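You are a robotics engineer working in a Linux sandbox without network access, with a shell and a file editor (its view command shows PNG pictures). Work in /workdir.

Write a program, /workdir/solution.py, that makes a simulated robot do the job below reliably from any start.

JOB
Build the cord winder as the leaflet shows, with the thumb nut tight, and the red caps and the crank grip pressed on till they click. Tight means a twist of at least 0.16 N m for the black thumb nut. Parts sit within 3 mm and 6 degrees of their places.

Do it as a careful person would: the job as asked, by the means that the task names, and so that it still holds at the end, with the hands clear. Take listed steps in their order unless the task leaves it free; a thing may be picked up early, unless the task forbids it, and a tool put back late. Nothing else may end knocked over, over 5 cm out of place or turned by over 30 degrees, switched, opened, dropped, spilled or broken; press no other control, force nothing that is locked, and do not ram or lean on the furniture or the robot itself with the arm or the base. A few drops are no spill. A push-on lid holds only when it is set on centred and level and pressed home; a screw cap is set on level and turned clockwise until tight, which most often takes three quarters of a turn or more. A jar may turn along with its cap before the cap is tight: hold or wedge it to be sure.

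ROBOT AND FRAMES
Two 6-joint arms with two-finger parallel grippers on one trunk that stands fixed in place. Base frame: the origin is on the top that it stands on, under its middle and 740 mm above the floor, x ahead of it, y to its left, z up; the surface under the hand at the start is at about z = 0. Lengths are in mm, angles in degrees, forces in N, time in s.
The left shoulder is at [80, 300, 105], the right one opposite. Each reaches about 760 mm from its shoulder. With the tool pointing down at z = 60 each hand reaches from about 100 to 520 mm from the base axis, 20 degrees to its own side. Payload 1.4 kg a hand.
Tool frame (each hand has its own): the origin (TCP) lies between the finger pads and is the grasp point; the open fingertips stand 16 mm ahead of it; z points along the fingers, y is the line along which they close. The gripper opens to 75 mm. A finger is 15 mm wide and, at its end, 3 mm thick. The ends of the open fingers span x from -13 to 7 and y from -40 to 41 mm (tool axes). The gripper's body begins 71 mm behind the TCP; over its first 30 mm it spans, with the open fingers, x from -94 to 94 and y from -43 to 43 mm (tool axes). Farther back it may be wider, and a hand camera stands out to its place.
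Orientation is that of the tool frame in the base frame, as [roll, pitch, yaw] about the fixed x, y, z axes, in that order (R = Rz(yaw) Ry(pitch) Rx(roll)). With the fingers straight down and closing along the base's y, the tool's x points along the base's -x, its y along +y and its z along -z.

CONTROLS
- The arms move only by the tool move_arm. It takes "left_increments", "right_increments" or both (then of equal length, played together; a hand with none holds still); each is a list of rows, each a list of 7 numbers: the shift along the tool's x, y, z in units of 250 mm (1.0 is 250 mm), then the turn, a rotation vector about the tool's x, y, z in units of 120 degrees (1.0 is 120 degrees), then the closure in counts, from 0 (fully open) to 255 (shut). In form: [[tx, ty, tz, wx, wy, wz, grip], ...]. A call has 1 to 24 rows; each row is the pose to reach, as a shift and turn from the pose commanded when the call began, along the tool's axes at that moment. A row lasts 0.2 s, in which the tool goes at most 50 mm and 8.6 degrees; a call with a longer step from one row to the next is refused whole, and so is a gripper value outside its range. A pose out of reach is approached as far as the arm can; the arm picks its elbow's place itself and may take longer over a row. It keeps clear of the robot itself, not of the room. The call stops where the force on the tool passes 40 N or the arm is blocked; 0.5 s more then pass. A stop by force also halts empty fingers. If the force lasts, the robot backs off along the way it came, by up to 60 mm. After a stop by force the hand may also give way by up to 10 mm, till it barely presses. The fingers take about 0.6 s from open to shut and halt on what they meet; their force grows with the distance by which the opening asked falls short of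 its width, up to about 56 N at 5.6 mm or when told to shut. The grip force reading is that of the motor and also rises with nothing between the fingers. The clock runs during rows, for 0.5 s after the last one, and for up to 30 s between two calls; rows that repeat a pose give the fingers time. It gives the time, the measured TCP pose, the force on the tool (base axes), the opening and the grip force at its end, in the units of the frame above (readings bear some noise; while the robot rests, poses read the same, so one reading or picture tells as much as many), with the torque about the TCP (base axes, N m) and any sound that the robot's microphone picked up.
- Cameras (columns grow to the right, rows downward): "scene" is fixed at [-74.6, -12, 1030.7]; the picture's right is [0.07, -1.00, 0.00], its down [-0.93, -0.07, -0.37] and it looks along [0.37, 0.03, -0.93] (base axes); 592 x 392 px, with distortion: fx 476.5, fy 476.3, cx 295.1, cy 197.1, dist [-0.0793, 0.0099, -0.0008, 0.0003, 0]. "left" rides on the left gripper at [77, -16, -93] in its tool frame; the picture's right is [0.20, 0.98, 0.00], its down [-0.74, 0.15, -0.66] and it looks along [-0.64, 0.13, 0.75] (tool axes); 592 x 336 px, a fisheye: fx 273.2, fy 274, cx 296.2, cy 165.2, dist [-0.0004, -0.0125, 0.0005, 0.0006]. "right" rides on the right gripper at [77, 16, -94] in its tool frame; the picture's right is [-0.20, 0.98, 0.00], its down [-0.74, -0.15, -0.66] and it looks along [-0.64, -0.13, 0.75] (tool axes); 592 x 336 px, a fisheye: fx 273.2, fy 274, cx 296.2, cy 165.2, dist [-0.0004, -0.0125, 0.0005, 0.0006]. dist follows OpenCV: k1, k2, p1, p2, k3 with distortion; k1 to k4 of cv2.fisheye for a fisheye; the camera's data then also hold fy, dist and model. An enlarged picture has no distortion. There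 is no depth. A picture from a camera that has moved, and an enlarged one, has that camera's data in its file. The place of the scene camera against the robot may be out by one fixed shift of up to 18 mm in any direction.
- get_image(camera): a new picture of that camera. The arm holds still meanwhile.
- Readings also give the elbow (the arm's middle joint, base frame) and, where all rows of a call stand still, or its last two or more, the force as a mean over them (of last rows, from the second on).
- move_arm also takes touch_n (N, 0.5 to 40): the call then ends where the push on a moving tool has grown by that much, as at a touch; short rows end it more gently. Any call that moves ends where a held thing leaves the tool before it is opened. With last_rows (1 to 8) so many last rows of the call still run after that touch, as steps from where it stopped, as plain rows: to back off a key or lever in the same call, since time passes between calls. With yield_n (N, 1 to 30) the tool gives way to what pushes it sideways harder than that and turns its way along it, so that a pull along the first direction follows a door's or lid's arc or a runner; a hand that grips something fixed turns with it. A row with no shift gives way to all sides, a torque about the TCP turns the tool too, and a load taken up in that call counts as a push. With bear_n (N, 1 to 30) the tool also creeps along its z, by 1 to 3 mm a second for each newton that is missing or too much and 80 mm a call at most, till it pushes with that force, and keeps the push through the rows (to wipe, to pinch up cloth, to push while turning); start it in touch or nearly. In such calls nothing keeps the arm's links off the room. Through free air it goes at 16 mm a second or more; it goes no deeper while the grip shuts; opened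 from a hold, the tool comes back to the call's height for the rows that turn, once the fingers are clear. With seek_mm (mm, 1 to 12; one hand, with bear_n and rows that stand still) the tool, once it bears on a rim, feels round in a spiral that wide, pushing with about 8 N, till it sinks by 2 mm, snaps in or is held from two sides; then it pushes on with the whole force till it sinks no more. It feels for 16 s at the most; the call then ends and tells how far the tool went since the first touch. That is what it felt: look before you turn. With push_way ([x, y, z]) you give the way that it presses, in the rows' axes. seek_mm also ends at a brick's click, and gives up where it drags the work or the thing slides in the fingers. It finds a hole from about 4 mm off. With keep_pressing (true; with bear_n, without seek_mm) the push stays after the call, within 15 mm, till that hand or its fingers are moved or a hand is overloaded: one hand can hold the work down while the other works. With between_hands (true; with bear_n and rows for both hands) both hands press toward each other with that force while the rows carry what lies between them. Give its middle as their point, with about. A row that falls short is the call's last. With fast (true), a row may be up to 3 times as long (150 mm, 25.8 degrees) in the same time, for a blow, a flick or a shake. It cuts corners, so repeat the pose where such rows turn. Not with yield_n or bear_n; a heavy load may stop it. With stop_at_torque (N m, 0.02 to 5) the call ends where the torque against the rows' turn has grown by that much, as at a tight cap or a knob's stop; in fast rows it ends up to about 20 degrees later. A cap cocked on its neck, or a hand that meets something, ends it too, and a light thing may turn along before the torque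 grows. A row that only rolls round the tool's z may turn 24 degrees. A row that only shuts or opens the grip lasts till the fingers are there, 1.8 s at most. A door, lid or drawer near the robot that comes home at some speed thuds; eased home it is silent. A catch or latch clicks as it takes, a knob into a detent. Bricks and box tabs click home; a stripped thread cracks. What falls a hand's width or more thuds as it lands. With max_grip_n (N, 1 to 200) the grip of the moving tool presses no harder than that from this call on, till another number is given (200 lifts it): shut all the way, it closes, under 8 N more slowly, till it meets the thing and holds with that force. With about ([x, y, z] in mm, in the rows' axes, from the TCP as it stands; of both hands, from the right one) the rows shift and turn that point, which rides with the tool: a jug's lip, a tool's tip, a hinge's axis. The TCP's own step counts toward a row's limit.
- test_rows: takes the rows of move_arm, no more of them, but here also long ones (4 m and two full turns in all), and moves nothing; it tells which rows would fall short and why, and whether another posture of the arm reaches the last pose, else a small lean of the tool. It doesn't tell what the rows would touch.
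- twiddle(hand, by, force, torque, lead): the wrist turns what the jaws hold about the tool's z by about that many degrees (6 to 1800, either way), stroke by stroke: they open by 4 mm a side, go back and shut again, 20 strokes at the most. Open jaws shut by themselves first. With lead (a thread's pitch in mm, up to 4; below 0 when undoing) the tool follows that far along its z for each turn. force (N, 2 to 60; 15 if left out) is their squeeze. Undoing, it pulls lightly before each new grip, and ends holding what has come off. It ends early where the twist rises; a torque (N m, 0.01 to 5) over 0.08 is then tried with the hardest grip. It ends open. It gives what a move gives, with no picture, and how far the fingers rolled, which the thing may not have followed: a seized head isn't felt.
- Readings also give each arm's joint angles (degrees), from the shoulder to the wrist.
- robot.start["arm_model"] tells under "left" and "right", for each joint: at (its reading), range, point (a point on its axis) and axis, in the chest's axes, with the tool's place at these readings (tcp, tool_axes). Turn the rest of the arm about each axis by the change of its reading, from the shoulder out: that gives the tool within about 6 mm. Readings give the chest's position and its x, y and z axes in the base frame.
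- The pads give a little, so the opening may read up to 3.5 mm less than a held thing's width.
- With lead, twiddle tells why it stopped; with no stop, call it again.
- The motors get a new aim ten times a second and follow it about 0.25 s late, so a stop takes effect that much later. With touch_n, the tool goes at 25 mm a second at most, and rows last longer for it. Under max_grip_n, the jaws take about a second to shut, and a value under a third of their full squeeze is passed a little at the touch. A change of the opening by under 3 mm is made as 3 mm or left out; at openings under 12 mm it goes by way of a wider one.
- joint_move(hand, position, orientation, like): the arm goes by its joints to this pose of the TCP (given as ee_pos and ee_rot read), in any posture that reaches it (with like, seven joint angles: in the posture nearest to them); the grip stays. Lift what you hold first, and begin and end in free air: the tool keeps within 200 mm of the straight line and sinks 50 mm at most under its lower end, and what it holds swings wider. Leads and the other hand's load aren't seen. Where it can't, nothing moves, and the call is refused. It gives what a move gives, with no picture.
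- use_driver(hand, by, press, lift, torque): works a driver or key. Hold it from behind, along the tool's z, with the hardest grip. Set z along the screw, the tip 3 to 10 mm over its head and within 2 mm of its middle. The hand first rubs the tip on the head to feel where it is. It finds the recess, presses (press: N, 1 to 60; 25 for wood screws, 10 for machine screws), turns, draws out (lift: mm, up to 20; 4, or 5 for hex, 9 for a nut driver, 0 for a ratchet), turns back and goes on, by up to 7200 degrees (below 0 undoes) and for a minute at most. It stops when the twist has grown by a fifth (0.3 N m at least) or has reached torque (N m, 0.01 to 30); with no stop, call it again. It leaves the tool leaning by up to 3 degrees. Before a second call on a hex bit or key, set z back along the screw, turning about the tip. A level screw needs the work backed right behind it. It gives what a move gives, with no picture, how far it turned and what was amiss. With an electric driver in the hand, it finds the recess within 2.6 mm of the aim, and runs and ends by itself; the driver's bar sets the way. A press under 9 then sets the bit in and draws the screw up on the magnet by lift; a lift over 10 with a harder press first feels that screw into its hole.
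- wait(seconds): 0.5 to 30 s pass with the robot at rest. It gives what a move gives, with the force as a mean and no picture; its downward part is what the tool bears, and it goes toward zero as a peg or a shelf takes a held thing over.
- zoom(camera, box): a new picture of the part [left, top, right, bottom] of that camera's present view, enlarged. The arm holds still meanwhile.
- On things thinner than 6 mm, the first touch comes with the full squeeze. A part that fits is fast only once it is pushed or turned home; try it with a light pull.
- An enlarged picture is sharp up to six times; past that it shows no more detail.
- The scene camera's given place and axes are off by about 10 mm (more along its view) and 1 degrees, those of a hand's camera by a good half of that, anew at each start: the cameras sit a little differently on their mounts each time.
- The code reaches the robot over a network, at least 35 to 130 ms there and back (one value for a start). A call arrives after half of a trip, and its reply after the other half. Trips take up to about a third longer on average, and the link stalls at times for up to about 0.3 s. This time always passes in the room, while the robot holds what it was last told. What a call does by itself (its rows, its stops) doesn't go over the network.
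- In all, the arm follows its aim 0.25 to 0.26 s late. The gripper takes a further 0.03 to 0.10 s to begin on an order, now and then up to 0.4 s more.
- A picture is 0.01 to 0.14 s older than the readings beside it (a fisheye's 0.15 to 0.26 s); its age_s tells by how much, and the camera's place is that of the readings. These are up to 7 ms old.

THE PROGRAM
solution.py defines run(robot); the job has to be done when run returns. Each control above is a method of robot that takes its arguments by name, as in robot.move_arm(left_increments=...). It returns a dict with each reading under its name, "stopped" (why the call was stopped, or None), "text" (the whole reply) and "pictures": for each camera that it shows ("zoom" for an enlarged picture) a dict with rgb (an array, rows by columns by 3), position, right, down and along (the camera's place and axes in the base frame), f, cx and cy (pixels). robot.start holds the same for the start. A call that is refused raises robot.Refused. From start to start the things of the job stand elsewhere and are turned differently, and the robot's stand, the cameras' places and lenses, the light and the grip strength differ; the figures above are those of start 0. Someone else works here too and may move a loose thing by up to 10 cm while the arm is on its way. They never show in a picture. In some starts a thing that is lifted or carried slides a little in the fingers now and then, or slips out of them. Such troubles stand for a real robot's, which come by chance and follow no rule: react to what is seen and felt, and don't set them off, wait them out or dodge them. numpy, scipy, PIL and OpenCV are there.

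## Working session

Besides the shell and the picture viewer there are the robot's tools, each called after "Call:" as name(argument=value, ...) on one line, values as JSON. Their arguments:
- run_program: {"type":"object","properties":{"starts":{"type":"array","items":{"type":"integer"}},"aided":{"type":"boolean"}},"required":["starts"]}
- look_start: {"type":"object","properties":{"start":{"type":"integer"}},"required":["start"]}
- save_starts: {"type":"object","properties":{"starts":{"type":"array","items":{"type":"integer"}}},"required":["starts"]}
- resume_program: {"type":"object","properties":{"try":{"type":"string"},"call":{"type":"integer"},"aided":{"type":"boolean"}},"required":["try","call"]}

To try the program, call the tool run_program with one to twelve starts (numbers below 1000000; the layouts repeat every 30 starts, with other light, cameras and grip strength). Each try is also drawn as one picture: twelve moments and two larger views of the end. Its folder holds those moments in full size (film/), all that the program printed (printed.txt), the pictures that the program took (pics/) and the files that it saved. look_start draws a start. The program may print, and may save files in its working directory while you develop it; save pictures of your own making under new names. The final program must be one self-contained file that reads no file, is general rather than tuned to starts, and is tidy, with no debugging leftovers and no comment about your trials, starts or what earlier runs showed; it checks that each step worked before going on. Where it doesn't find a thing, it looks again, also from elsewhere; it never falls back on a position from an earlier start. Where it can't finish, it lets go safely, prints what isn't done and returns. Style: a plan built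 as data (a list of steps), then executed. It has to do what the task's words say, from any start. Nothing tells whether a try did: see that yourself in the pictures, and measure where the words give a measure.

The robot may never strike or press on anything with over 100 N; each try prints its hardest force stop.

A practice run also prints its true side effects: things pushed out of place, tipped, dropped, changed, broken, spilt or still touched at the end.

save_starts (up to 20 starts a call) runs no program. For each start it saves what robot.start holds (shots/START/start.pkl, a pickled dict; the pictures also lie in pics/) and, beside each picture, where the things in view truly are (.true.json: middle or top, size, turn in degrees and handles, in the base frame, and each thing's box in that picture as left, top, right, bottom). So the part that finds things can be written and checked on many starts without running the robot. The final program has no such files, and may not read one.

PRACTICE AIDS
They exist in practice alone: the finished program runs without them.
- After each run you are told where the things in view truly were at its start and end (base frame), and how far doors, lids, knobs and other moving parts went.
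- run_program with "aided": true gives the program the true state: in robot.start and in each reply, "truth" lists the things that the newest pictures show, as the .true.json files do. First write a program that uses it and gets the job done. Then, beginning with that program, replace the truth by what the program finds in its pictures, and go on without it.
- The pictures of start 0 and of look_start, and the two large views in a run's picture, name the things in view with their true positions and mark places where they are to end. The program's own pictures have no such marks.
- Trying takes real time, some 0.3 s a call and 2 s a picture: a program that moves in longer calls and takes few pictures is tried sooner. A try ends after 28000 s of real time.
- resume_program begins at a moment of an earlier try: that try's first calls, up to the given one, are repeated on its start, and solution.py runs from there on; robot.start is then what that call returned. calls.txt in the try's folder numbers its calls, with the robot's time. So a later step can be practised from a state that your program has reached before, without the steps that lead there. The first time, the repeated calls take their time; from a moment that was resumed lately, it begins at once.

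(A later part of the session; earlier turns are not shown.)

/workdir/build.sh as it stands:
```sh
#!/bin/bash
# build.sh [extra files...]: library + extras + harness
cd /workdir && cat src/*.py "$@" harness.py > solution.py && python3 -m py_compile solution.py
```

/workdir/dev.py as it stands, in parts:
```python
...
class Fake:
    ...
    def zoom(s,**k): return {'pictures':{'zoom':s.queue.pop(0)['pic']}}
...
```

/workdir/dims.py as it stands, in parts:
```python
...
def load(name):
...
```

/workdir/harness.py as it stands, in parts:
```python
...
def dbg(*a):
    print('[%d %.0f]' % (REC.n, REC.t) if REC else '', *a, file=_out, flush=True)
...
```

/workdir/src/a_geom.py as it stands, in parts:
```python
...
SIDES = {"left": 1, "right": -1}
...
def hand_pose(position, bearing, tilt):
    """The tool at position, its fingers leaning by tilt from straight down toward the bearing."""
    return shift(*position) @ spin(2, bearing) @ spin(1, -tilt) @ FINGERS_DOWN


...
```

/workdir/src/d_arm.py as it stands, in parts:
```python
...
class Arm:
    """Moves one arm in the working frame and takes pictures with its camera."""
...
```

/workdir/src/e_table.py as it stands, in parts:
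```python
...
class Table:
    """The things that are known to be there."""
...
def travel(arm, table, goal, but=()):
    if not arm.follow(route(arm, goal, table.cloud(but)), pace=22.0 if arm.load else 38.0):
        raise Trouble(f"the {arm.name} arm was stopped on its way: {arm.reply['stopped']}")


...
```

```bash
cd /workdir && cat src/d_arm.py src/e_table.py
```

```text
# ------------------------------------------------------------------ one arm

# How far each joint trails its command while it slides (degrees).
JOINT_LAG = np.array([0.15, 0.4, 0.4, 0.3, 0.3, 0.25])
# How far the arm's calibration may go: its stand (shift, turn), joints 2 to 6 and the hand (shift, turn).
CALIBRATION_SPREAD = np.array([60, 60, 3, 20, 3, 3, 3, 3, 3, 2, 2, 2, 0.5, 0.5, 0.5])


class Trouble(Exception):
    """A step didn't work out; the text says what was seen or felt."""


class Arm:
    """Moves one arm in the working frame and takes pictures with its camera."""

    def __init__(self, robot, name):
        self.robot, self.name, self.side = robot, name, SIDES[name]
        self.reply, self.lens = robot.start, robot.start["pictures"][name]
        self.aim = self.reading()
        self.bias, self.grip, self.heard = np.zeros(6), 0, ""
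        camera = shift(*self.lens["position"])
        axes = np.array([self.lens[axis] for axis in ("right", "down", "along")]).T
        camera[:3, :3] = Rotation.from_matrix(axes).as_matrix()
        self.set_mount(inverse(self.aim) @ camera)
        self.grey = table_grey(self.lens["rgb"])
        self.set_calibration(np.zeros(len(CALIBRATION_SPREAD)))
        self.load = None

    def set_mount(self, mount):
        self.mount, self.solids = mount, PALM + camera_solids(mount)

    def set_calibration(self, values):
        self.calibration = values
        self.stand = inverse(shift(*values[:3]) @ spin(2, values[3]))
        self.foot = carry(self.stand, (60, 300 * self.side, 0))[:2]
        self.offsets = np.r_[0, values[4:9]]
        self.hand = motion(np.r_[values[9:12], np.radians(values[12:15])], np.zeros(3))

    def reading(self):
        pose = shift(*self.reply[self.name + "_ee_pos"])
        pose[:3, :3] = Rotation.from_euler("xyz", self.reply[self.name + "_ee_rot"], degrees=True).as_matrix()
        return pose

    @property
    def joints(self):
        return solve_joints(self.side, self.reading())

    @property
    def opening(self):
        return self.reply[self.name + "_width"]

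    @property
    def tool(self):
        return self.tool_at(self.joints)

    def tool_at(self, q):
        return self.stand @ links(self.side, q + self.offsets)[-1] @ self.hand

    def joints_for(self, tool):
        return solve_joints(self.side, inverse(self.stand) @ tool @ inverse(self.hand)) - self.offsets

    def bearing_to(self, point):
        """The direction in which the arm points when it reaches for the point."""
        return heading(point[:2] - self.foot)

    def reach_to(self, point):
        return np.linalg.norm(point[:2] - self.foot)

    def command(self, path, **options):
        """Sends the joint angles of the path as rows; tells whether it ran to its end."""
        poses = [links(self.side, q)[-1] for q in path]
        self.heard = ""
        for first in range(0, len(poses), 24):
            steps = [step_of(inverse(self.aim) @ pose, np.zeros(3)) for pose in poses[first:first + 24]]
            rows = [[*(step[:3] / 250).tolist(), *(np.degrees(step[3:]) / 120).tolist(), self.grip] for step in steps]
            self.reply = self.robot.move_arm(**{self.name + "_increments": rows}, **options)
            self.heard += self.reply["text"]
            self.aim = poses[first:first + 24][-1]
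            if self.reply["stopped"]:
                self.aim, self.bias = self.reading(), np.zeros(6)
                return False
        return True

    def follow(self, waypoints, pace=30.0, free=True, **options):
        """Goes through joint waypoints by at most pace mm a row, making up for the joints' lag."""
        start = self.joints
        path, last, sliding = [], solve_joints(self.side, self.aim), np.zeros(6)
        for before, q in zip([start] + waypoints, waypoints):
            sliding = np.clip((q - before) / 0.25, -1, 1)
            goal = q + self.bias + JOINT_LAG * sliding
            path += self.between(last, goal, pace)
            last = goal
        done = self.command(path + [last], **options)
        if done and free:
            moved = np.abs(waypoints[-1] - ([start] + waypoints)[-2]) > 0.8
            self.bias += np.where(moved, 0.4, 0.15) * np.clip(waypoints[-1] - self.joints, -1.5, 1.5)
        return done

    def between(self, first, last, pace):
        """Evenly spaced joint angles after first and up to last, no row longer than pace."""
        count = 1
        while True:
            path = [first + (last - first) * k / count for k in range(count + 1)]
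            poses = [links(self.side, q)[-1] for q in path]
            steps = np.array([step_of(inverse(a) @ b, np.zeros(3)) for a, b in zip(poses, poses[1:])])
            longest = max(np.linalg.norm(steps[:, :3], axis=1).max() / pace,
                          np.degrees(np.linalg.norm(steps[:, 3:], axis=1).max()) / min(8.0, 2 + pace / 4))
            if longest <= 1:
                return path[1:]
            count = max(count + 1, int(count * longest))

    def line(self, goal, pace=10.0, free=True, **options):
        """Takes the tool straight to the goal."""
        start = self.tool
        step = step_of(goal @ inverse(start), start[:3, 3])
        count = int(max(np.linalg.norm(step[:3]) / 25, np.degrees(np.linalg.norm(step[3:])) / 8)) + 1
        waypoints = [self.joints_for(motion(step * k / count, start[:3, 3]) @ start) for k in range(1, count + 1)]
        if min(map(joint_room, waypoints)) < -3:
            raise Trouble(f"the {self.name} arm can't reach that far")
        return self.follow(waypoints, pace, free, **options)

    def settle(self, goal, within, tries=4):
        """Goes to the goal and corrects till the tool is within so many mm of it."""
        for _ in range(tries):
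            self.line(goal)
            if np.linalg.norm(self.tool[:3, 3] - goal[:3, 3]) < within:
                return

    def set_opening(self, opening, **options):
        self.grip = int(round(255 * (1 - np.clip(opening / FULL_OPENING, 0, 1))))
        self.command([solve_joints(self.side, self.aim)] * 2, **options)

    def pixels(self, points):
        """Where points of the working frame lie in the camera's plain picture."""
        local = carry(inverse(self.tool @ self.mount), np.atleast_2d(points))
        angle = np.minimum(np.arctan2(np.hypot(local[:, 0], local[:, 1]), local[:, 2]), 1.3)
        bent = angle * (1 + np.polyval([*self.lens["dist"][::-1], 0], angle ** 2))
        flat = unit(local[:, :2]) * bent[:, None]
        return flat * [self.lens["f"], self.lens["fy"]] + [self.lens["cx"], self.lens["cy"]]

    def view(self, box):
        """An enlarged picture of the box."""
        reply = self.robot.zoom(camera=self.name, box=[float(edge) for edge in box])
        tool = self.tool
        hand = fingers(tool, self.opening) + [Body(PALM, tool)]
        return View(reply["pictures"]["zoom"], tool @ self.mount, hand, self.grey)

    def view_of(self, points, margin=8.0):
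        """An enlarged picture that takes in the points, as far as the camera sees them."""
        size = np.array(self.lens["rgb"].shape[1::-1])
        pixels = np.clip(self.pixels(points), 0, size)
        low, high = pixels.min(0), pixels.max(0)
        half = np.clip((high - low).max() / 2 + margin, 45, size[1] / 2)
        middle = np.clip((low + high) / 2, half, size - half)
        return self.view(np.r_[middle - half, middle + half])

    def calibrate_camera(self):
        """Finds the camera's place on the hand from pictures of the fingers at two openings."""
        views = []
        for opening in (FULL_OPENING, FULL_OPENING / 2):
            self.set_opening(opening)
            views.append(self.view((150, 70, 440, 336)))
        self.grey = table_grey(views[0].image)
        for view in views:
            view.grey = self.grey
        tool, shots = self.tool, []
        for view in views:
            to_last = views[-1].camera @ inverse(view.camera)
            view.camera = views[-1].camera
            shots.append((view, [body.moved(to_last) for body in view.hand[:2]], []))
        fit = Fit(shots, views[-1].camera[:3, 3], [8, 8, 8, 0.5, 0.5, 0.5], (60, 45, 30, 20, 14, 10, 7))
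        if fit.quality < 0.5:
            raise Trouble(f"the {self.name} camera doesn't show the fingers where they should be")
        self.set_mount(inverse(fit.move @ tool) @ tool @ self.mount)
        return fit


# ------------------------------------------------------------------ what is on the table

class Part(Body):
    """A loose part; fitted tells whether it is in its place on the winder."""

    def __init__(self, kind, pose):
        super().__init__(kind.solids, pose)
        self.kind, self.fitted = kind, False

    @property
    def middle(self):
        return carry(self.pose, (0, 0, self.kind.height / 2))


class Table:
    """The things that are known to be there."""

    def __init__(self):
        self.plate, self.leaflet, self.parts = None, None, []

    def bodies(self, but=()):
        return [body for body in (self.plate, self.leaflet, *self.parts) if body and body not in but]

    def cloud(self, but=()):
        return np.vstack([np.empty((0, 3))] + [body.cloud() for body in self.bodies(but)])


# ------------------------------------------------------------------ finding a way

TRAVEL_FLOOR, TRAVEL_ROOM = 68.0, 14.0


def hand_bodies(arm, tool, opening):
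    return fingers(tool, opening) + [Body(arm.solids, tool)]


def clearance(arm, q, opening, cloud, load=None):
    """How near the hand at these joint angles, with a load (in the tool's frame), comes to the cloud."""
    tool = arm.tool_at(q)
    bodies = hand_bodies(arm, tool, opening) + ([load.moved(tool)] if load else [])
    bodies.append(Body([WRIST_MOTOR], arm.stand @ links(arm.side, q + arm.offsets)[3]))
    cloud = cloud[np.abs(cloud[:, :2] - tool[:2, 3]).max(1) < 230]
    room = FAR
    for body in bodies:
        lowest = min(carry(body.pose, solid.points)[:, 2].min() for solid in body.solids)
        points = carry(inverse(body.pose), cloud[cloud[:, 2] > lowest - FAR])
        room = min(room, *(solid.distance(points) for solid in body.solids))
    return room


def lowest_point(arm, q, opening, load=None):
    tool = arm.tool_at(q)
    return min(body.corners()[:, 2].min()
               for body in hand_bodies(arm, tool, opening) + ([load.moved(tool)] if load else []))


def leaning_out(arm, tool):
    """Joint angles for the tool, leaned outward as far as the wrist's range makes it necessary."""
    bearing = math.radians(arm.bearing_to(tool[:3, 3]))
    axis = np.array([math.sin(bearing), -math.cos(bearing), 0])
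    for extra in np.radians(np.arange(0, 50, 2)):
        q = arm.joints_for(motion(np.r_[0, 0, 0, axis * extra], tool[:3, 3]) @ tool)
        if joint_room(q) > 0:
            return q
    return None


def route(arm, goal, cloud):
    """Joint waypoints to the goal that keep clear of things: up, over and down, as low as will do."""
    start, end = arm.joints, arm.joints_for(goal)
    if joint_room(end) < -2:
        raise Trouble(f"the {arm.name} arm can't reach there")
    ends = [arm.tool, goal]
    rooms = [min(TRAVEL_ROOM, clearance(arm, q, arm.opening, cloud, arm.load) - 3) for q in (start, end)]

    def rise(tool, height):
        return [leaning_out(arm, shift(z=z - tool[2, 3]) @ tool)
                for z in np.linspace(tool[2, 3], height, int(max(height - tool[2, 3], 0) / 20 + 1.9))[1:]]

    def shortfall(q, wanted):
        return wanted - clearance(arm, q, arm.opening, cloud, arm.load)

    best = None
    for height in np.arange(min(tool[2, 3] for tool in ends), 290, 20):
        up, down = rise(ends[0], height), rise(ends[1], height)
        if any(q is None for q in up + down):
            break
        first, last = ([start] + up)[-1], ([end] + down)[-1]
        over = [first] + arm.between(first, last, 15.0)
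        faults = [shortfall(q, rooms[0]) for q in up] + [shortfall(q, rooms[1]) for q in down]
        for q in over:
            way = [np.linalg.norm(arm.tool_at(q)[:2, 3] - tool[:2, 3]) for tool in ends]
            faults.append(shortfall(q, min(TRAVEL_ROOM, *(room + 0.2 * far for room, far in zip(rooms, way)))))
            if min(way) > 25:
                faults.append(TRAVEL_FLOOR - lowest_point(arm, q, arm.opening, arm.load))
        if best is None or max(faults) < best[0]:
            best = max(faults), up + ([end] + down)[::-1]
        if best[0] <= 0:
            break
    if best is None or best[0] > TRAVEL_ROOM - 5:
        raise Trouble(f"there is no free way for the {arm.name} arm")
    return best[1]


def travel(arm, table, goal, but=()):
    if not arm.follow(route(arm, goal, table.cloud(but)), pace=22.0 if arm.load else 38.0):
        raise Trouble(f"the {arm.name} arm was stopped on its way: {arm.reply['stopped']}")


def lookout(arm, point, swing, tilt, height):
    """A pose within reach, as near to the wanted one as can be, with the point in view below the fingertips."""
    changes = [(more, up) for more in range(-45, 31, 3) for up in range(-60, 31, 10) if height + up >= 120]
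    for more, up in sorted(changes, key=lambda change: abs(change[0]) + abs(change[1]) / 2):
        tool = hand_pose((0, 0, height + up), arm.bearing_to(np.array(point)) + swing, tilt + more)
        camera = (tool @ arm.mount)[:3, 3]
        sight = tool[:3, :3] @ unit(np.array([-0.42, arm.side * 0.1, 1]))
        tool = shift(*(np.array(point) - camera - sight * (point[2] - camera[2]) / sight[2])) @ tool
        if sight[2] < -0.3 and joint_room(arm.joints_for(tool)) > 1 and arm.reach_to(tool[:3, 3]) > 165:
            return tool
    raise Trouble(f"the {arm.name} arm can't get a view of that place")


# ------------------------------------------------------------------ calibrating an arm on the plate

WIDE_BOX = (128, 0, 464, 336)
# Where to look for the plate (robot's frame, for the left arm), and the views of it that fix the
# arm's calibration: (swing, tilt, height).
PLATE_GUESSES = [(330, -30, 15), (330, 120, 15), (330, -170, 15), (220, 0, 15)]
PLATE_VIEWS = [(0, 22, 185), (-35, 25, 185), (35, 25, 185), (0, 42, 175), (15, 30, 235), (-15, 12, 175)]


def spot_plate(view):
    """The plate's rough pose in a view that shows most of it, else None."""
    seen = view.cover(view.hand, 6) == 0
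    evidence = (seen * (view.colour("plate") * (1 - view.colour("green")) - 0.4)).astype(np.float32)
    cells = np.stack(np.meshgrid(np.arange(-100, 101) * 4.0, np.arange(-100, 101) * 4.0, [18.0]), -1)[:, :, 0]
    best = (0.25, None)
    for yaw in range(-90, 90, 4):
        frame = shift(300) @ spin(2, yaw)
        pixels = view.project(carry(frame, cells))
        score = cv2.blur(sample(evidence, pixels) * view.shows(pixels), (33, 65), borderType=cv2.BORDER_CONSTANT)
        if score.max() > best[0]:
            row, column = np.unravel_index(score.argmax(), score.shape)
            best = score.max(), frame @ shift(*cells[row, column, :2])
    return best[1]


def fit_plate(view, pose, spread, colour_windows):
    fit = Fit([(view, [Body(PLATE, pose)], view.hand)], pose[:3, 3], spread, colour_windows)
    return fit, fit.move @ pose


def solve_arm(arm, sights):
    """Calibrates the arm so that the cameras' poses agree with the sights of the plate.

    A sight holds joint angles, the camera's pose as seen from the plate and that pose's weight.
    """
    def misfit(values):
        arm.set_calibration(values)
        errors = [weight @ step_of(arm.tool_at(q) @ arm.mount @ inverse(camera), camera[:3, 3])
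                  for q, camera, weight in sights]
        return np.r_[np.ravel(errors), (values - usual) / CALIBRATION_SPREAD]

    usual = np.r_[arm.calibration[:2], 0, arm.calibration[3], np.zeros(11)]
    arm.set_calibration(least_squares(misfit, arm.calibration, loss="soft_l1", max_nfev=30).x)


def sight_of(q, view, fit, pose):
    """What a fit of the plate tells about the camera that took the view."""
    lever = np.eye(6)
    lever[:3, 3:] = np.cross(view.camera[:3, 3] - pose[:3, 3], np.eye(3))
    lever = np.kron(np.eye(2), pose[:3, :3].T) @ lever
    doubt = lever @ np.linalg.inv(fit.information / 20 + 1e-6 * np.eye(6)) @ lever.T
    doubt += np.diag(np.r_[[0.8] * 3, np.radians([0.15] * 3)] ** 2)
    return q, inverse(pose) @ view.camera, np.linalg.inv(np.linalg.cholesky(doubt))


def find_plate(arm):
    """Ties the arm's frame to the plate with one view."""
    for x, y, z in PLATE_GUESSES:
        travel(arm, Table(), lookout(arm, (x, y * arm.side, z), 0, 35, 195))
        view = arm.view(WIDE_BOX)
        pose = spot_plate(view)
        if pose is None:
            continue
        fits = [fit_plate(view, pose @ spin(2, turn), [25, 25, 20, 5, 5, 6], (40, 30, 22, 15, 10, 7, 5))
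                for turn in (0, 180)]
        fit, pose = max(fits, key=lambda pair: pair[0].quality)
        if fit.quality > 0.45:
            sight = sight_of(arm.joints, view, fit, pose)
            arm.set_calibration(np.r_[pose[:2, 3], 0, heading(pose[:2, 0]), np.zeros(11)])
            solve_arm(arm, [sight])
            return [(arm.joints, view)], [sight]
    raise Trouble(f"the {arm.name} camera doesn't find the base plate")


def retaken(arm, q, view):
    """The view with its camera and hand where the arm's present calibration puts them."""
    move = arm.tool_at(q) @ arm.mount @ inverse(view.camera)
    view.camera, view.hand = move @ view.camera, [body.moved(move) for body in view.hand]
    return view


def calibrate_arm(arm, table):
    """Finds where the arm stands from the plate and how far its joints are off; gives the views."""
    shots, sights = find_plate(arm)
    table.plate = Body(PLATE, np.eye(4))
    for swing, tilt, height in PLATE_VIEWS:
        travel(arm, table, lookout(arm, (0, 0, 20), swing * arm.side, tilt, height))
        view = arm.view_of(table.plate.corners(), 20)
        shots.append((arm.joints, view))
        fit, pose = fit_plate(view, np.eye(4), [10, 10, 10, 2, 2, 2], (30, 20, 14, 9, 6))
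        if fit.quality > 0.45:
            sights.append(sight_of(arm.joints, view, fit, pose))
            solve_arm(arm, sights)
    for _ in range(2):
        fits = [(q, view, *fit_plate(retaken(arm, q, view), np.eye(4), [1, 1, 1, 0.2, 0.2, 0.2], (6,)))
                for q, view in shots]
        sights = [sight_of(*entry) for entry in fits if entry[2].quality > 0.5]
        if len(sights) < 4:
            raise Trouble(f"the {arm.name} arm's views of the plate don't agree")
        solve_arm(arm, sights)
    return [retaken(arm, q, view) for q, view in shots]
```

```bash
cd /workdir && cat dev.py harness.py x1.py t2.py
```

```text
import glob,pickle,json,sys,time
for _f in sorted(glob.glob('/workdir/src/*.py')): exec(compile(open(_f).read(),_f,'exec'))
from PIL import Image
np.set_printoptions(precision=2,suppress=True,linewidth=200)
def draw(v,o=None,m=None,size=None):
    im=np.clip(v.image,0,255).astype(np.uint8).copy()
    if o is not None:
        for k,u in enumerate(o.pixels): cv2.circle(im,tuple(np.round(u*16).astype(int)),14,(255,0,255) if m is None or m[k] else (0,255,255),-1,cv2.LINE_AA,4)
    im=im[::-1,::-1].copy()
    return im if size is None else cv2.resize(im,(size,size),interpolation=cv2.INTER_AREA)
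def drawfit(F,shots,size=None):
    out=[];k=0
    for (v,_,_),o in zip(shots,F.outlines): out.append(draw(v,o,F.matched[k:k+len(o.pixels)],size)); k+=len(o.pixels)
    return out
def sheet(ims,cols=4,path='/workdir/tmp/a.png'):
    ims=list(ims)
    while len(ims)%cols: ims.append(ims[0]*0)
    Image.fromarray(np.vstack([np.hstack(ims[k:k+cols]) for k in range(0,len(ims),cols)])).save(path)
class Fake:
    def __init__(s,start): s.start=pickle.load(open(f'/workdir/shots/{start}/start.pkl','rb')); s.queue=[]
    def move_arm(s,**k): return s.queue[0]['read']
    def zoom(s,**k): return {'pictures':{'zoom':s.queue.pop(0)['pic']}}
def records(run):
    out=[]
    with open(glob.glob(f'/workdir/runs/{run}*/rec.pkl')[0],'rb') as f:
        while True:
            try: out.append(pickle.load(f))
            except EOFError: return out
def decode(r):
    r=dict(r)
    if r.get('pictures'): r['pictures']={k:{**p,'rgb':cv2.imdecode(np.frombuffer(p['rgb'],np.uint8),1) if isinstance(p['rgb'],bytes) else p['rgb']} for k,p in r['pictures'].items()}
    return r
class End(BaseException): pass
class Replay:
    class Refused(Exception): pass
    def __init__(s,run,stop=None): s.rec=records(run); s.start=s.rec[0][2]; s.n=0; s.t=0; s.stop=stop or len(s.rec)-1; s.truth=None
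    def __getattr__(s,name):
        def call(**kw):
            if s.n>=s.stop: raise End()
            s.n+=1; nm,k,r=s.rec[s.n]
            if nm!=name: print('replay diverges at',s.n,nm,name); raise End()
            s.t=r.get('t',s.t); return decode(r)
        return call
def dbg(*a): print(*a)

# ---- dev harness
import pickle as _pk, time as _tm, traceback as _tb, sys as _sys
np.set_printoptions(precision=2, suppress=True, linewidth=200)
class _Rec:
    def __init__(s, robot):
        s._r = robot; s.start = robot.start; s.Refused = robot.Refused; s.calls = []; s.truth = None; s.t = 0
        s.f = open('rec.pkl', 'wb'); _pk.dump(('start', {}, robot.start), s.f); s.n = 0
    def __getattr__(s, name):
        def call(**kw):
            r = getattr(s._r, name)(**kw); s.n += 1; s.t = r.get('t', s.t)
            q = dict(r)
            if q.get('pictures'):
                q['pictures'] = {k: {**p, 'rgb': cv2.imencode('.png', p['rgb'], [cv2.IMWRITE_PNG_COMPRESSION, 1])[1].tobytes()} for k, p in q['pictures'].items()}
            _pk.dump((name, kw, q), s.f); s.f.flush()
            if r.get('truth'): s.truth = r['truth']
            return r
        return call
_out = open('out.txt', 'w'); REC = None
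def dbg(*a):
    print('[%d %.0f]' % (REC.n, REC.t) if REC else '', *a, file=_out, flush=True)
_run = run
def run(robot):
    global REC
    REC = _Rec(robot); t = _tm.time()
    try: _run(REC)
    except Exception:
        dbg(_tb.format_exc()); print(_tb.format_exc()[-600:])
    dbg('real time', _tm.time() - t)

def run(robot):
    table = Table(); arms = [Arm(robot, n) for n in SIDES]
    for arm in arms:
        travel(arm, table, hand_pose((300, 380 * arm.side, 150), 25 * arm.side, 8))
        f = arm.calibrate_camera(); dbg(arm.name, 'fingers', f.quality)
    for arm in arms:
        arm.set_opening(0)
        views = calibrate_arm(arm, table); dbg(arm.name, arm.calibration, arm.bias)
        for p, swing, tilt in (((130, 90, 0), 0, 30), ((150, 210, 0), 0, 25), ((130, 340, 0), 0, 20), ((-70, 290, 0), 0, 5)):
            p = (p[0], p[1] * arm.side + 30, 0)
            goal = lookout(arm, p, swing, tilt, 180); travel(arm, table, goal); arm.view(WIDE_BOX)
            dbg(goal[:3, 3], arm.tool[:3, 3] - goal[:3, 3], arm.joints - arm.joints_for(goal))
        travel(arm, table, hand_pose((-80, 330 * arm.side + 58, 170), 15 * arm.side, 10))
exec(open('dev.py').read())
out={}
for s in range(10):
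    robot=Replay(f'010_start{s}'); ALL=[]; _v=Arm.view
    def view(self,box): v=_v(self,box); ALL.append((self,self.joints,v)); return v
    Arm.view=view; dbg=lambda *a:None
    exec(open('x1.py').read()); run(robot); Arm.view=_v
    V=[(a.name,q,retaken(a,q,v)) for a,q,v in ALL[4:]]
    out[s]=dict(views=[(n,q,dict(rgb=decode(r)['pictures']['zoom']['rgb'],f=v.focal,cx=v.middle[0],cy=v.middle[1]),v.camera,v.hand[2].pose,v.grey) for (n,q,v),r in zip(V,[x[2] for x in robot.rec if x[0]=='zoom'][4:])],cal={a.name:(a.calibration,a.mount) for a,_,_ in ALL})
    res=[]
    for n,q,v in V:
        F,P=fit_plate(v,np.eye(4),[2,2,2,.4,.4,.4],(6,)); res.append((F.quality,F.count,*P[:3,3]))
    res=np.array(res); m=res[:,1]>250; print(s,len(V),'q',res[m,0].round(2),'rms',np.sqrt((res[m,2:]**2).mean(0)))
    if s==5:
        sheet([draw(v,Outline(v,[Body(PLATE,np.eye(4))],v.hand),size=300) for n,q,v in V],6)
pickle.dump(out,open('tmp/views.pkl','wb'))
```

View /workdir/start0/pics/000_scene.png

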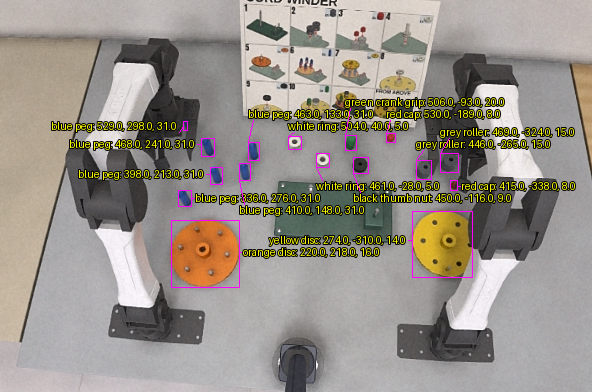

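View /workdir/tmp/a.png

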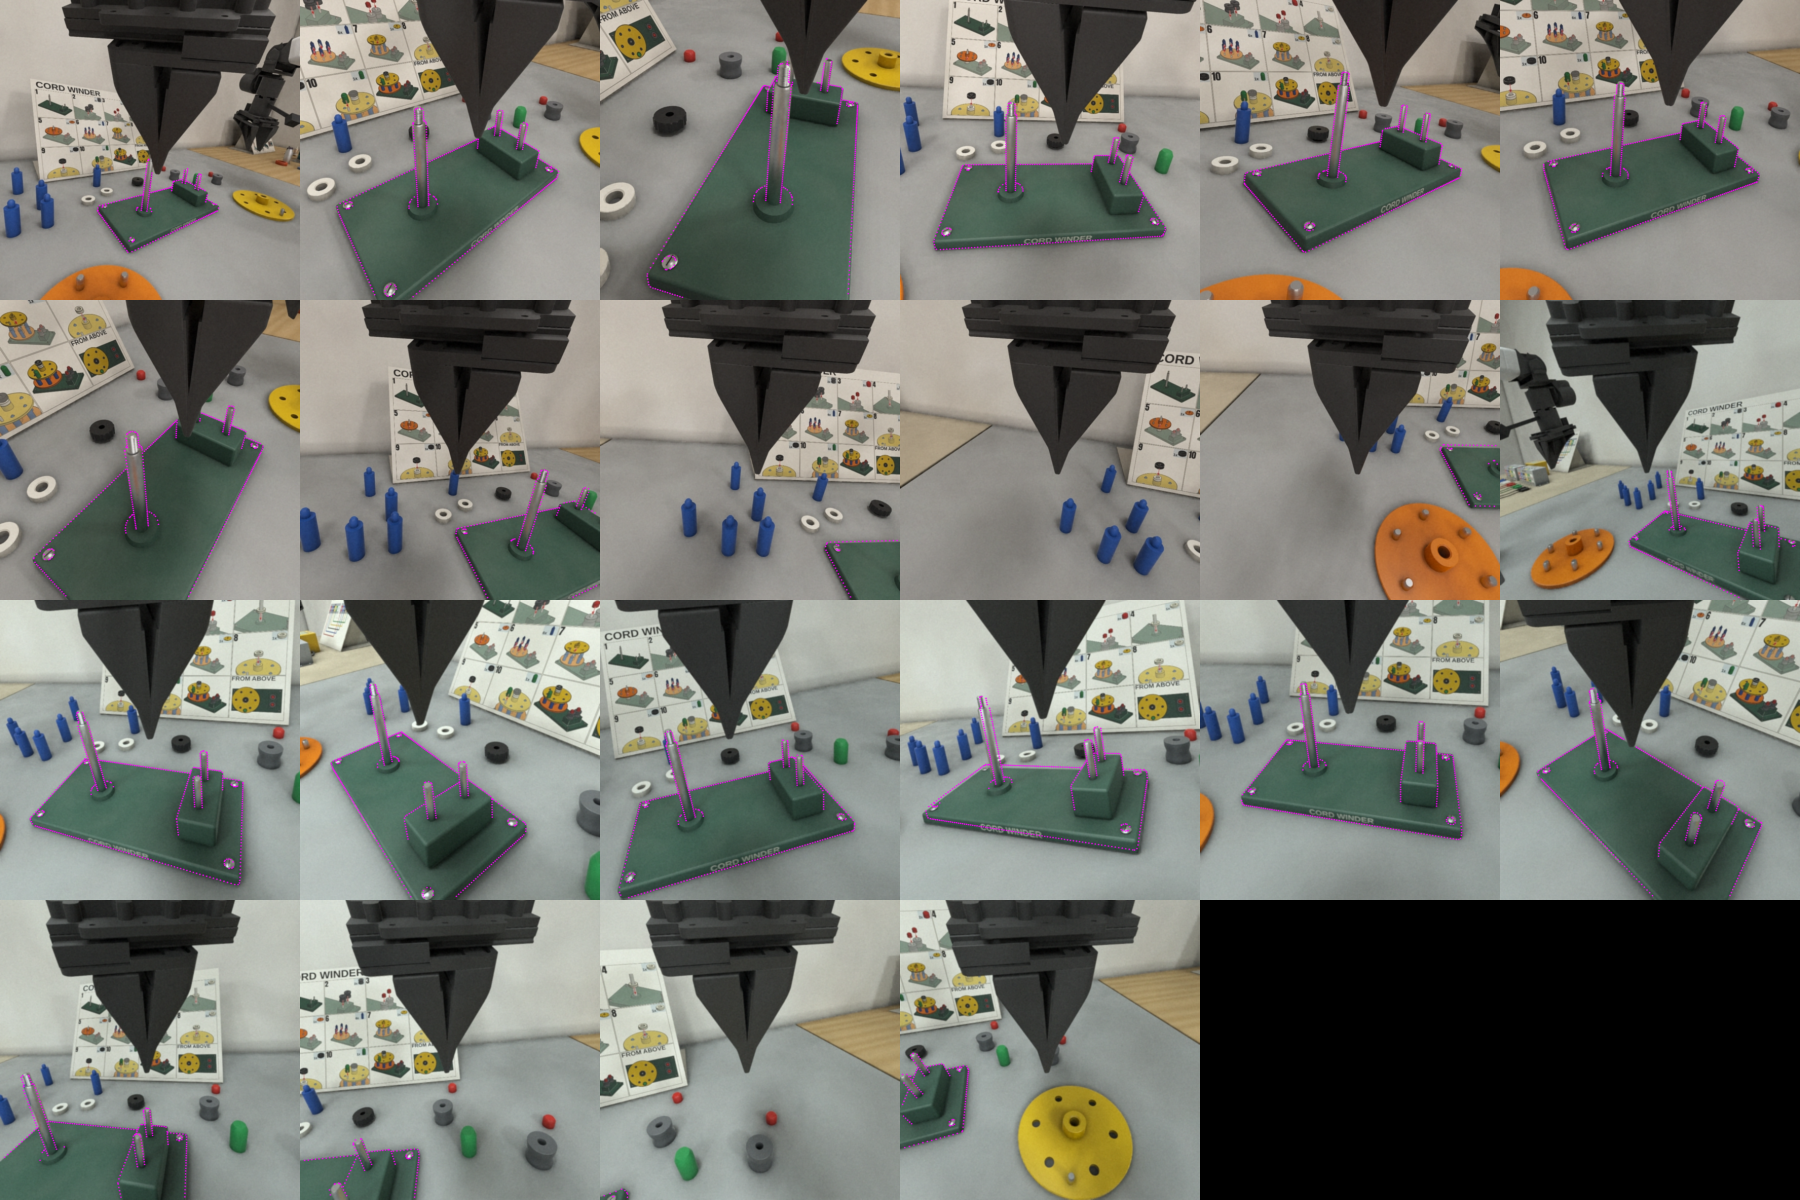

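```bash
cd /workdir && ls shots runs tmp && cat shots/0/pics/000_scene.true.json | head -c 2500
```

```text
runs:
001_start0
003_start0
004_start0
004_start7
005_start0
005_start7
006_start1
006_start2
006_start3
006_start4
006_start5
006_start7
007_start0
007_start7
008_start0
009_start0
009_start3
009_start7
010_start0
010_start1
010_start2
010_start3
010_start4
010_start5
010_start6
010_start7
010_start8
010_start9

shots:
0
1
2
3
4
5
6
7
8
9

tmp:
a.png
b.png
c0.png
c7.png
cal1.pkl
cal2.pkl
v25.png
v9.png
views.pkl
{"time_s": 0.0, "things": [{"name": "orange disc", "centre": [220.0, 218.0, 16.0], "size": [150.0, 150.0, 32.0], "yaw": -95.0, "tilt": 0, "foot_top_z": [0.0, 32.0], "box": [171, 220, 239, 287]}, {"name": "yellow disc", "centre": [274.0, -310.0, 14.0], "size": [150.0, 150.0, 28.0], "yaw": -92.0, "tilt": 0, "foot_top_z": [0.0, 28.0], "box": [412, 211, 472, 277]}, {"name": "white ring", "centre": [504.0, 40.0, 5.0], "size": [30.0, 30.0, 10.0], "yaw": -77.0, "tilt": 0, "foot_top_z": [0.0, 10.0], "box": [288, 136, 301, 149]}, {"name": "white ring", "centre": [461.0, -28.0, 5.0], "size": [30.0, 30.0, 10.0], "yaw": -55.0, "tilt": 0, "foot_top_z": [0.0, 10.0], "box": [316, 153, 329, 167]}, {"name": "blue peg", "centre": [336.0, 276.0, 31.0], "size": [20.0, 20.0, 62.0], "yaw": -78.0, "tilt": 0, "foot_top_z": [0.0, 62.0], "box": [178, 190, 191, 206]}, {"name": "blue peg", "centre": [398.0, 213.0, 31.0], "size": [20.0, 20.0, 62.0], "yaw": -121.0, "tilt": 0, "foot_top_z": [0.0, 62.0], "box": [210, 167, 222, 184]}, {"name": "blue peg", "centre": [463.0, 133.0, 31.0], "size": [20.0, 20.0, 62.0], "yaw": -80.0, "tilt": 0, "foot_top_z": [0.0, 62.0], "box": [248, 142, 259, 160]}, {"name": "blue peg", "centre": [529.0, 298.0, 31.0], "size": [20.0, 20.0, 62.0], "yaw": -121.0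, "tilt": 0, "foot_top_z": [0.0, 62.0], "box": [183, 121, 187, 130]}, {"name": "blue peg", "centre": [468.0, 241.0, 31.0], "size": [20.0, 20.0, 62.0], "yaw": -53.0, "tilt": 0, "foot_top_z": [0.0, 62.0], "box": [201, 138, 214, 156]}, {"name": "blue peg", "centre": [410.0, 148.0, 31.0], "size": [20.0, 20.0, 62.0], "yaw": -58.0, "tilt": 0, "foot_top_z": [0.0, 62.0], "box": [239, 163, 250, 180]}, {"name": "grey roller", "centre": [446.0, -265.0, 15.0], "size": [34.0, 34.0, 30.0], "yaw": -83.0, "tilt": 0, "foot_top_z": [0.0, 30.0], "box": [416, 160, 431, 179]}, {"name": "grey roller", "centre": [469.0, -324.0, 15.0], "size": [34.0, 34.0, 30.0], "yaw": -93.0, "tilt": 0, "foot_top_z": [0.0, 30.0], "box": [440, 153, 458, 172]}, {"name": "black thumb nut", "centre": [450.0, -116.0, 9.0], "size": [35.0, 35.0, 18.0], "yaw": -111.0, "tilt": 0, "foot_top_z": [0.0, 18.0], "box": [353, 157, 368, 173]}, {"name": "green crank grip", "centre": [506.0, -93.0, 20.0], "size": [22.0, 22.0, 40.0], "yaw": -108.0, "tilt": 0, "foot_top_z": [0.0, 40.0], "box": [345, 135, 356, 150]}, {"name": "red cap", "centre": [415.0, -338.0, 8.0], "size": [18.0, 18.0, 16.0], "yaw": -60.0, "tilt": 0, "foot_top_z": [0.0, 16.0], "box": [450, 180, 45
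```

```bash
cd /workdir && cat > x2.py <<'E'

def run(robot):
    table = Table(); arms = [Arm(robot, n) for n in SIDES]
    for arm in arms:
        travel(arm, table, hand_pose((205, 445 * arm.side, 170), 45 * arm.side, 10))
        dbg(arm.joints)
    robot.get_image(camera="scene")
    for box in ((100, 0, 540, 330), (110, 90, 330, 310), (310, 90, 530, 310), (260, 150, 410, 260)):
        robot.zoom(camera="scene", box=list(box))
E
./build.sh x2.py; python3 - <<'E'
import pickle
d=pickle.load(open('/workdir/tmp/views.pkl','rb'))
print([(v[2]['rgb'].shape,round(v[2]['f'])) for v in d[0]['views'][:4]])
E
```

```text
[((592, 592, 3), 347), ((592, 592, 3), 459), ((592, 592, 3), 630), ((592, 592, 3), 443)]
```

Call:
run_program(starts=[0,1,2,3,5,7])

```text
start 0: the program ran to its end; ended at 5 s after 7 calls; force stops 0; side effects: none; picture: runs/011_start0/film.png
truly, at the start (base frame, mm): orange disc middle [220.0, 218.0, 16.0], turned -95.0 degrees; yellow disc middle [274.0, -310.0, 14.0], turned -92.0 degrees; white ring middle [504.0, 40.0, 5.0], turned -77.0 degrees; white ring middle [461.0, -28.0, 5.0], turned -55.0 degrees; blue peg middle [336.0, 276.0, 31.0], turned -78.0 degrees; blue peg middle [398.0, 213.0, 31.0], turned -121.0 degrees; blue peg middle [463.0, 133.0, 31.0], turned -80.0 degrees; blue peg middle [529.0, 298.0, 31.0], turned -121.0 degrees; blue peg middle [468.0, 241.0, 31.0], turned -53.0 degrees; blue peg middle [410.0, 148.0, 31.0], turned -58.0 degrees; grey roller middle [446.0, -265.0, 15.0], turned -83.0 degrees; grey roller middle [469.0, -324.0, 15.0], turned -93.0 degrees; black thumb nut middle [450.0, -116.0, 9.0], turned -111.0 degrees; green crank grip middle [506.0, -93.0, 20.0], turned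 -108.0 degrees; red cap middle [415.0, -338.0, 8.0], turned -60.0 degrees; red cap middle [530.0, -189.0, 8.0], turned -108.0 degrees
truly, at the end (base frame, mm): orange disc middle [220.0, 218.0, 16.0], turned -95.0 degrees; yellow disc middle [274.0, -310.0, 14.0], turned -92.0 degrees; white ring middle [504.0, 40.0, 5.0], turned -77.0 degrees; white ring middle [461.0, -28.0, 5.0], turned -55.0 degrees; blue peg middle [336.0, 276.0, 31.0], turned -78.0 degrees; blue peg middle [398.0, 213.0, 31.0], turned -121.0 degrees; blue peg middle [463.0, 133.0, 31.0], turned -80.0 degrees; blue peg middle [529.0, 298.0, 31.0], turned -121.0 degrees; blue peg middle [468.0, 241.0, 31.0], turned -53.0 degrees; blue peg middle [410.0, 148.0, 31.0], turned -58.0 degrees; grey roller middle [446.0, -265.0, 15.0], turned -83.0 degrees; grey roller middle [469.0, -324.0, 15.0], turned -93.0 degrees; black thumb nut middle [450.0, -116.0, 9.0], turned -111.0 degrees; green crank grip middle [506.0, -93.0, 20.0], turned -108.0 degrees; red cap middle [415.0, -338.0, 8.0], turned -60.0 degrees; red cap middle [530.0, -189.0, 8.0], turned -108.0 degrees

start 1: the program ran to its end; ended at 6 s after 7 calls; force stops 0; side effects: none; picture: runs/011_start1/film.png
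truly, at the start (base frame, mm): orange disc middle [265.0, 194.0, 16.0], turned -121.0 degrees; yellow disc middle [295.0, -356.0, 14.0], turned -118.0 degrees; white ring middle [453.0, 38.0, 5.0], turned -93.0 degrees; white ring middle [487.0, -32.0, 5.0], turned -94.0 degrees; blue peg middle [434.0, 299.0, 31.0], turned -120.0 degrees; blue peg middle [445.0, 181.0, 31.0], turned -87.0 degrees; blue peg middle [451.0, 97.0, 31.0], turned -126.0 degrees; blue peg middle [408.0, 223.0, 31.0], turned -111.0 degrees; blue peg middle [402.0, 137.0, 31.0], turned -61.0 degrees; blue peg middle [498.0, 124.0, 31.0], turned -111.0 degrees; grey roller middle [466.0, -229.0, 15.0], turned -112.0 degrees; grey roller middle [466.0, -291.0, 15.0], turned -100.0 degrees; black thumb nut middle [452.0, -87.0, 9.0], turned -75.0 degrees; green crank grip middle [426.0, -172.0, 20.0], turned -86.0 degrees; red cap middle [466.0, -176.0, 8.0], turned -117.0 degrees; red cap middle [525.0, -324.0, 8.0], turned -124.0 degrees
truly, at the end (base frame, mm): orange disc middle [265.0, 194.0, 16.0], turned -121.0 degrees; yellow disc middle [295.0, -356.0, 14.0], turned -118.0 degrees; white ring middle [453.0, 38.0, 5.0], turned -93.0 degrees; white ring middle [487.0, -32.0, 5.0], turned -94.0 degrees; blue peg middle [434.0, 299.0, 31.0], turned -120.0 degrees; blue peg middle [445.0, 181.0, 31.0], turned -87.0 degrees; blue peg middle [451.0, 97.0, 31.0], turned -126.0 degrees; blue peg middle [408.0, 223.0, 31.0], turned -111.0 degrees; blue peg middle [402.0, 137.0, 31.0], turned -61.0 degrees; blue peg middle [498.0, 124.0, 31.0], turned -111.0 degrees; grey roller middle [466.0, -229.0, 15.0], turned -112.0 degrees; grey roller middle [466.0, -291.0, 15.0], turned -100.0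 degrees; black thumb nut middle [452.0, -87.0, 9.0], turned -75.0 degrees; green crank grip middle [426.0, -172.0, 20.0], turned -86.0 degrees; red cap middle [466.0, -176.0, 8.0], turned -117.0 degrees; red cap middle [525.0, -324.0, 8.0], turned -124.0 degrees

start 2: the program ran to its end; ended at 6 s after 7 calls; force stops 0; side effects: none; picture: runs/011_start2/film.png
truly, at the start (base frame, mm): orange disc middle [251.0, 225.0, 16.0], turned -124.0 degrees; yellow disc middle [229.0, -284.0, 14.0], turned -117.0 degrees; white ring middle [498.0, 31.0, 5.0], turned -93.0 degrees; white ring middle [443.0, 12.0, 5.0], turned -56.0 degrees; blue peg middle [388.0, 246.0, 31.0], turned -112.0 degrees; blue peg middle [402.0, 109.0, 31.0], turned -86.0 degrees; blue peg middle [518.0, 84.0, 31.0], turned -78.0 degrees; blue peg middle [455.0, 307.0, 31.0], turned -102.0 degrees; blue peg middle [466.0, 238.0, 31.0], turned -52.0 degrees; blue peg middle [404.0, 160.0, 31.0], turned -93.0 degrees; grey roller middle [382.0, -270.0, 15.0], turned -54.0 degrees; grey roller middle [400.0, -378.0, 15.0], turned -78.0 degrees; black thumb nut middle [438.0, -112.0, 9.0], turned -90.0 degrees; green crank grip middle [522.0, -39.0, 20.0], turned -66.0 degrees; red cap middle [579.0, -236.0, 8.0], turned -103.0 degrees; red cap middle [457.0, -293.0, 8.0], turned -78.0 degrees
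truly, at the end (base frame, mm): orange disc middle [251.0, 225.0, 16.0], turned -124.0 degrees; yellow disc middle [229.0, -284.0, 14.0], turned -117.0 degrees; white ring middle [498.0, 31.0, 5.0], turned -93.0 degrees; white ring middle [443.0, 12.0, 5.0], turned -56.0 degrees; blue peg middle [388.0, 246.0, 31.0], turned -112.0 degrees; blue peg middle [402.0, 109.0, 31.0], turned -86.0 degrees; blue peg middle [518.0, 84.0, 31.0], turned -78.0 degrees; blue peg middle [455.0, 307.0, 31.0], turned -102.0 degrees; blue peg middle [466.0, 238.0, 31.0], turned -52.0 degrees; blue peg middle [404.0, 160.0, 31.0], turned -93.0 degrees; grey roller middle [382.0, -270.0, 15.0], turned -54.0 degrees; grey roller middle [400.0, -378.0, 15.0], turned -78.0 degrees; black thumb nut middle [438.0, -112.0, 9.0], turned -90.0 degrees; green crank grip middle [522.0, -39.0, 20.0], turned -66.0 degrees; red cap middle [579.0, -236.0, 8.0], turned -103.0 degrees; red cap middle [457.0, -293.0, 8.0], turned -78.0 degrees

start 3: the program ran to its end; ended at 6 s after 7 calls; force stops 0; side effects: none; picture: runs/011_start3/film.png
truly, at the start (base frame, mm): orange disc middle [305.0, 232.0, 16.0], turned -71.0 degrees; yellow disc middle [264.0, -313.0, 14.0], turned -104.0 degrees; white ring middle [505.0, 41.0, 5.0], turned -77.0 degrees; white ring middle [459.0, -36.0, 5.0], turned -69.0 degrees; blue peg middle [445.0, 257.0, 31.0], turned -69.0 degrees; blue peg middle [464.0, 182.0, 31.0], turned -79.0 degrees; blue peg middle [353.0, 108.0, 31.0], turned -89.0 degrees; blue peg middle [435.0, 315.0, 31.0], turned -118.0 degrees; blue peg middle [449.0, 140.0, 31.0], turned -120.0 degrees; blue peg middle [490.0, 143.0, 31.0], turned -79.0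 degrees; grey roller middle [404.0, -234.0, 15.0], turned -107.0 degrees; grey roller middle [574.0, -259.0, 15.0], turned -58.0 degrees; black thumb nut middle [489.0, -100.0, 9.0], turned -56.0 degrees; green crank grip middle [506.0, -31.0, 20.0], turned -94.0 degrees; red cap middle [451.0, -171.0, 8.0], turned -114.0 degrees; red cap middle [519.0, -336.0, 8.0], turned -86.0 degrees
truly, at the end (base frame, mm): orange disc middle [305.0, 232.0, 16.0], turned -71.0 degrees; yellow disc middle [264.0, -313.0, 14.0], turned -104.0 degrees; white ring middle [505.0, 41.0, 5.0], turned -77.0 degrees; white ring middle [459.0, -36.0, 5.0], turned -69.0 degrees; blue peg middle [445.0, 257.0, 31.0], turned -69.0 degrees; blue peg middle [464.0, 182.0, 31.0], turned -79.0 degrees; blue peg middle [353.0, 108.0, 31.0], turned -89.0 degrees; blue peg middle [435.0, 315.0, 31.0], turned -118.0 degrees; blue peg middle [449.0, 140.0, 31.0], turned -120.0 degrees; blue peg middle [490.0, 143.0, 31.0], turned -79.0 degrees; grey roller middle [404.0, -234.0, 15.0], turned -107.0 degrees; grey roller middle [574.0, -259.0, 15.0], turned -58.0 degrees; black thumb nut middle [489.0, -100.0, 9.0], turned -56.0 degrees; green crank grip middle [506.0, -31.0, 20.0], turned -94.0 degrees; red cap middle [451.0, -171.0, 8.0], turned -114.0 degrees; red cap middle [519.0, -336.0, 8.0], turned -86.0 degrees

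start 5: the program ran to its end; ended at 6 s after 7 calls; force stops 0; side effects: none; picture: runs/011_start5/film.png
truly, at the start (base frame, mm): orange disc middle [197.0, 149.0, 16.0], turned -118.0 degrees; yellow disc middle [225.0, -338.0, 14.0], turned -115.0 degrees; white ring middle [441.0, 75.0, 5.0], turned -109.0 degrees; white ring middle [461.0, 21.0, 5.0], turned -77.0 degrees; blue peg middle [548.0, 200.0, 31.0], turned -104.0 degrees; blue peg middle [398.0, 163.0, 31.0], turned -69.0 degrees; blue peg middle [514.0, 26.0, 31.0], turned -83.0 degrees; blue peg middle [432.0, 270.0, 31.0], turned -63.0 degrees; blue peg middle [461.0, 163.0, 31.0], turned -78.0 degrees; blue peg middle [400.0, 212.0, 31.0], turned -118.0 degrees; grey roller middle [461.0, -226.0, 15.0], turned -90.0 degrees; grey roller middle [375.0, -350.0, 15.0], turned -103.0 degrees; black thumb nut middle [474.0, -84.0, 9.0], turned -111.0 degrees; green crank grip middle [395.0, -260.0, 20.0], turned -103.0 degrees; red cap middle [540.0, -247.0, 8.0], turned -120.0 degrees; red cap middle [425.0, -392.0, 8.0], turned -53.0 degrees
truly, at the end (base frame, mm): orange disc middle [197.0, 149.0, 16.0], turned -118.0 degrees; yellow disc middle [225.0, -338.0, 14.0], turned -115.0 degrees; white ring middle [441.0, 75.0, 5.0], turned -109.0 degrees; white ring middle [461.0, 21.0, 5.0], turned -77.0 degrees; blue peg middle [548.0, 200.0, 31.0], turned -104.0 degrees; blue peg middle [398.0, 163.0, 31.0], turned -69.0 degrees; blue peg middle [514.0, 26.0, 31.0], turned -83.0 degrees; blue peg middle [432.0, 270.0, 31.0], turned -63.0 degrees; blue peg middle [461.0, 163.0, 31.0], turned -78.0 degrees; blue peg middle [400.0, 212.0, 31.0], turned -118.0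 degrees; grey roller middle [461.0, -226.0, 15.0], turned -90.0 degrees; grey roller middle [375.0, -350.0, 15.0], turned -103.0 degrees; black thumb nut middle [474.0, -84.0, 9.0], turned -111.0 degrees; green crank grip middle [395.0, -260.0, 20.0], turned -103.0 degrees; red cap middle [540.0, -247.0, 8.0], turned -120.0 degrees; red cap middle [425.0, -392.0, 8.0], turned -53.0 degrees

start 7: the program ran to its end; ended at 6 s after 7 calls; force stops 0; side effects: none; picture: runs/011_start7/film.png
truly, at the start (base frame, mm): orange disc middle [230.0, 218.0, 16.0], turned -119.0 degrees; yellow disc middle [254.0, -323.0, 14.0], turned -57.0 degrees; white ring middle [463.0, 82.0, 5.0], turned -100.0 degrees; white ring middle [438.0, 28.0, 5.0], turned -69.0 degrees; blue peg middle [382.0, 240.0, 31.0], turned -80.0 degrees; blue peg middle [377.0, 185.0, 31.0], turned -121.0 degrees; blue peg middle [366.0, 125.0, 31.0], turned -86.0 degrees; blue peg middle [550.0, 237.0, 31.0], turned -79.0 degrees; blue peg middle [508.0, 226.0, 31.0], turned -86.0 degrees; blue peg middle [450.0, 133.0, 31.0], turned -91.0 degrees; grey roller middle [406.0, -243.0, 15.0], turned -126.0 degrees; grey roller middle [438.0, -314.0, 15.0], turned -113.0 degrees; black thumb nut middle [480.0, -76.0, 9.0], turned -100.0 degrees; green crank grip middle [464.0, -126.0, 20.0], turned -90.0 degrees; red cap middle [480.0, -244.0, 8.0], turned -58.0 degrees; red cap middle [385.0, -305.0, 8.0], turned -105.0 degrees
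truly, at the end (base frame, mm): orange disc middle [230.0, 218.0, 16.0], turned -119.0 degrees; yellow disc middle [254.0, -323.0, 14.0], turned -57.0 degrees; white ring middle [463.0, 82.0, 5.0], turned -100.0 degrees; white ring middle [438.0, 28.0, 5.0], turned -69.0 degrees; blue peg middle [382.0, 240.0, 31.0], turned -80.0 degrees; blue peg middle [377.0, 185.0, 31.0], turned -121.0 degrees; blue peg middle [366.0, 125.0, 31.0], turned -86.0 degrees; blue peg middle [550.0, 237.0, 31.0], turned -79.0 degrees; blue peg middle [508.0, 226.0, 31.0], turned -86.0 degrees; blue peg middle [450.0, 133.0, 31.0], turned -91.0 degrees; grey roller middle [406.0, -243.0, 15.0], turned -126.0 degrees; grey roller middle [438.0, -314.0, 15.0], turned -113.0 degrees; black thumb nut middle [480.0, -76.0, 9.0], turned -100.0 degrees; green crank grip middle [464.0, -126.0, 20.0], turned -90.0 degrees; red cap middle [480.0, -244.0, 8.0], turned -58.0 degrees; red cap middle [385.0, -305.0, 8.0], turned -105.0 degrees
```

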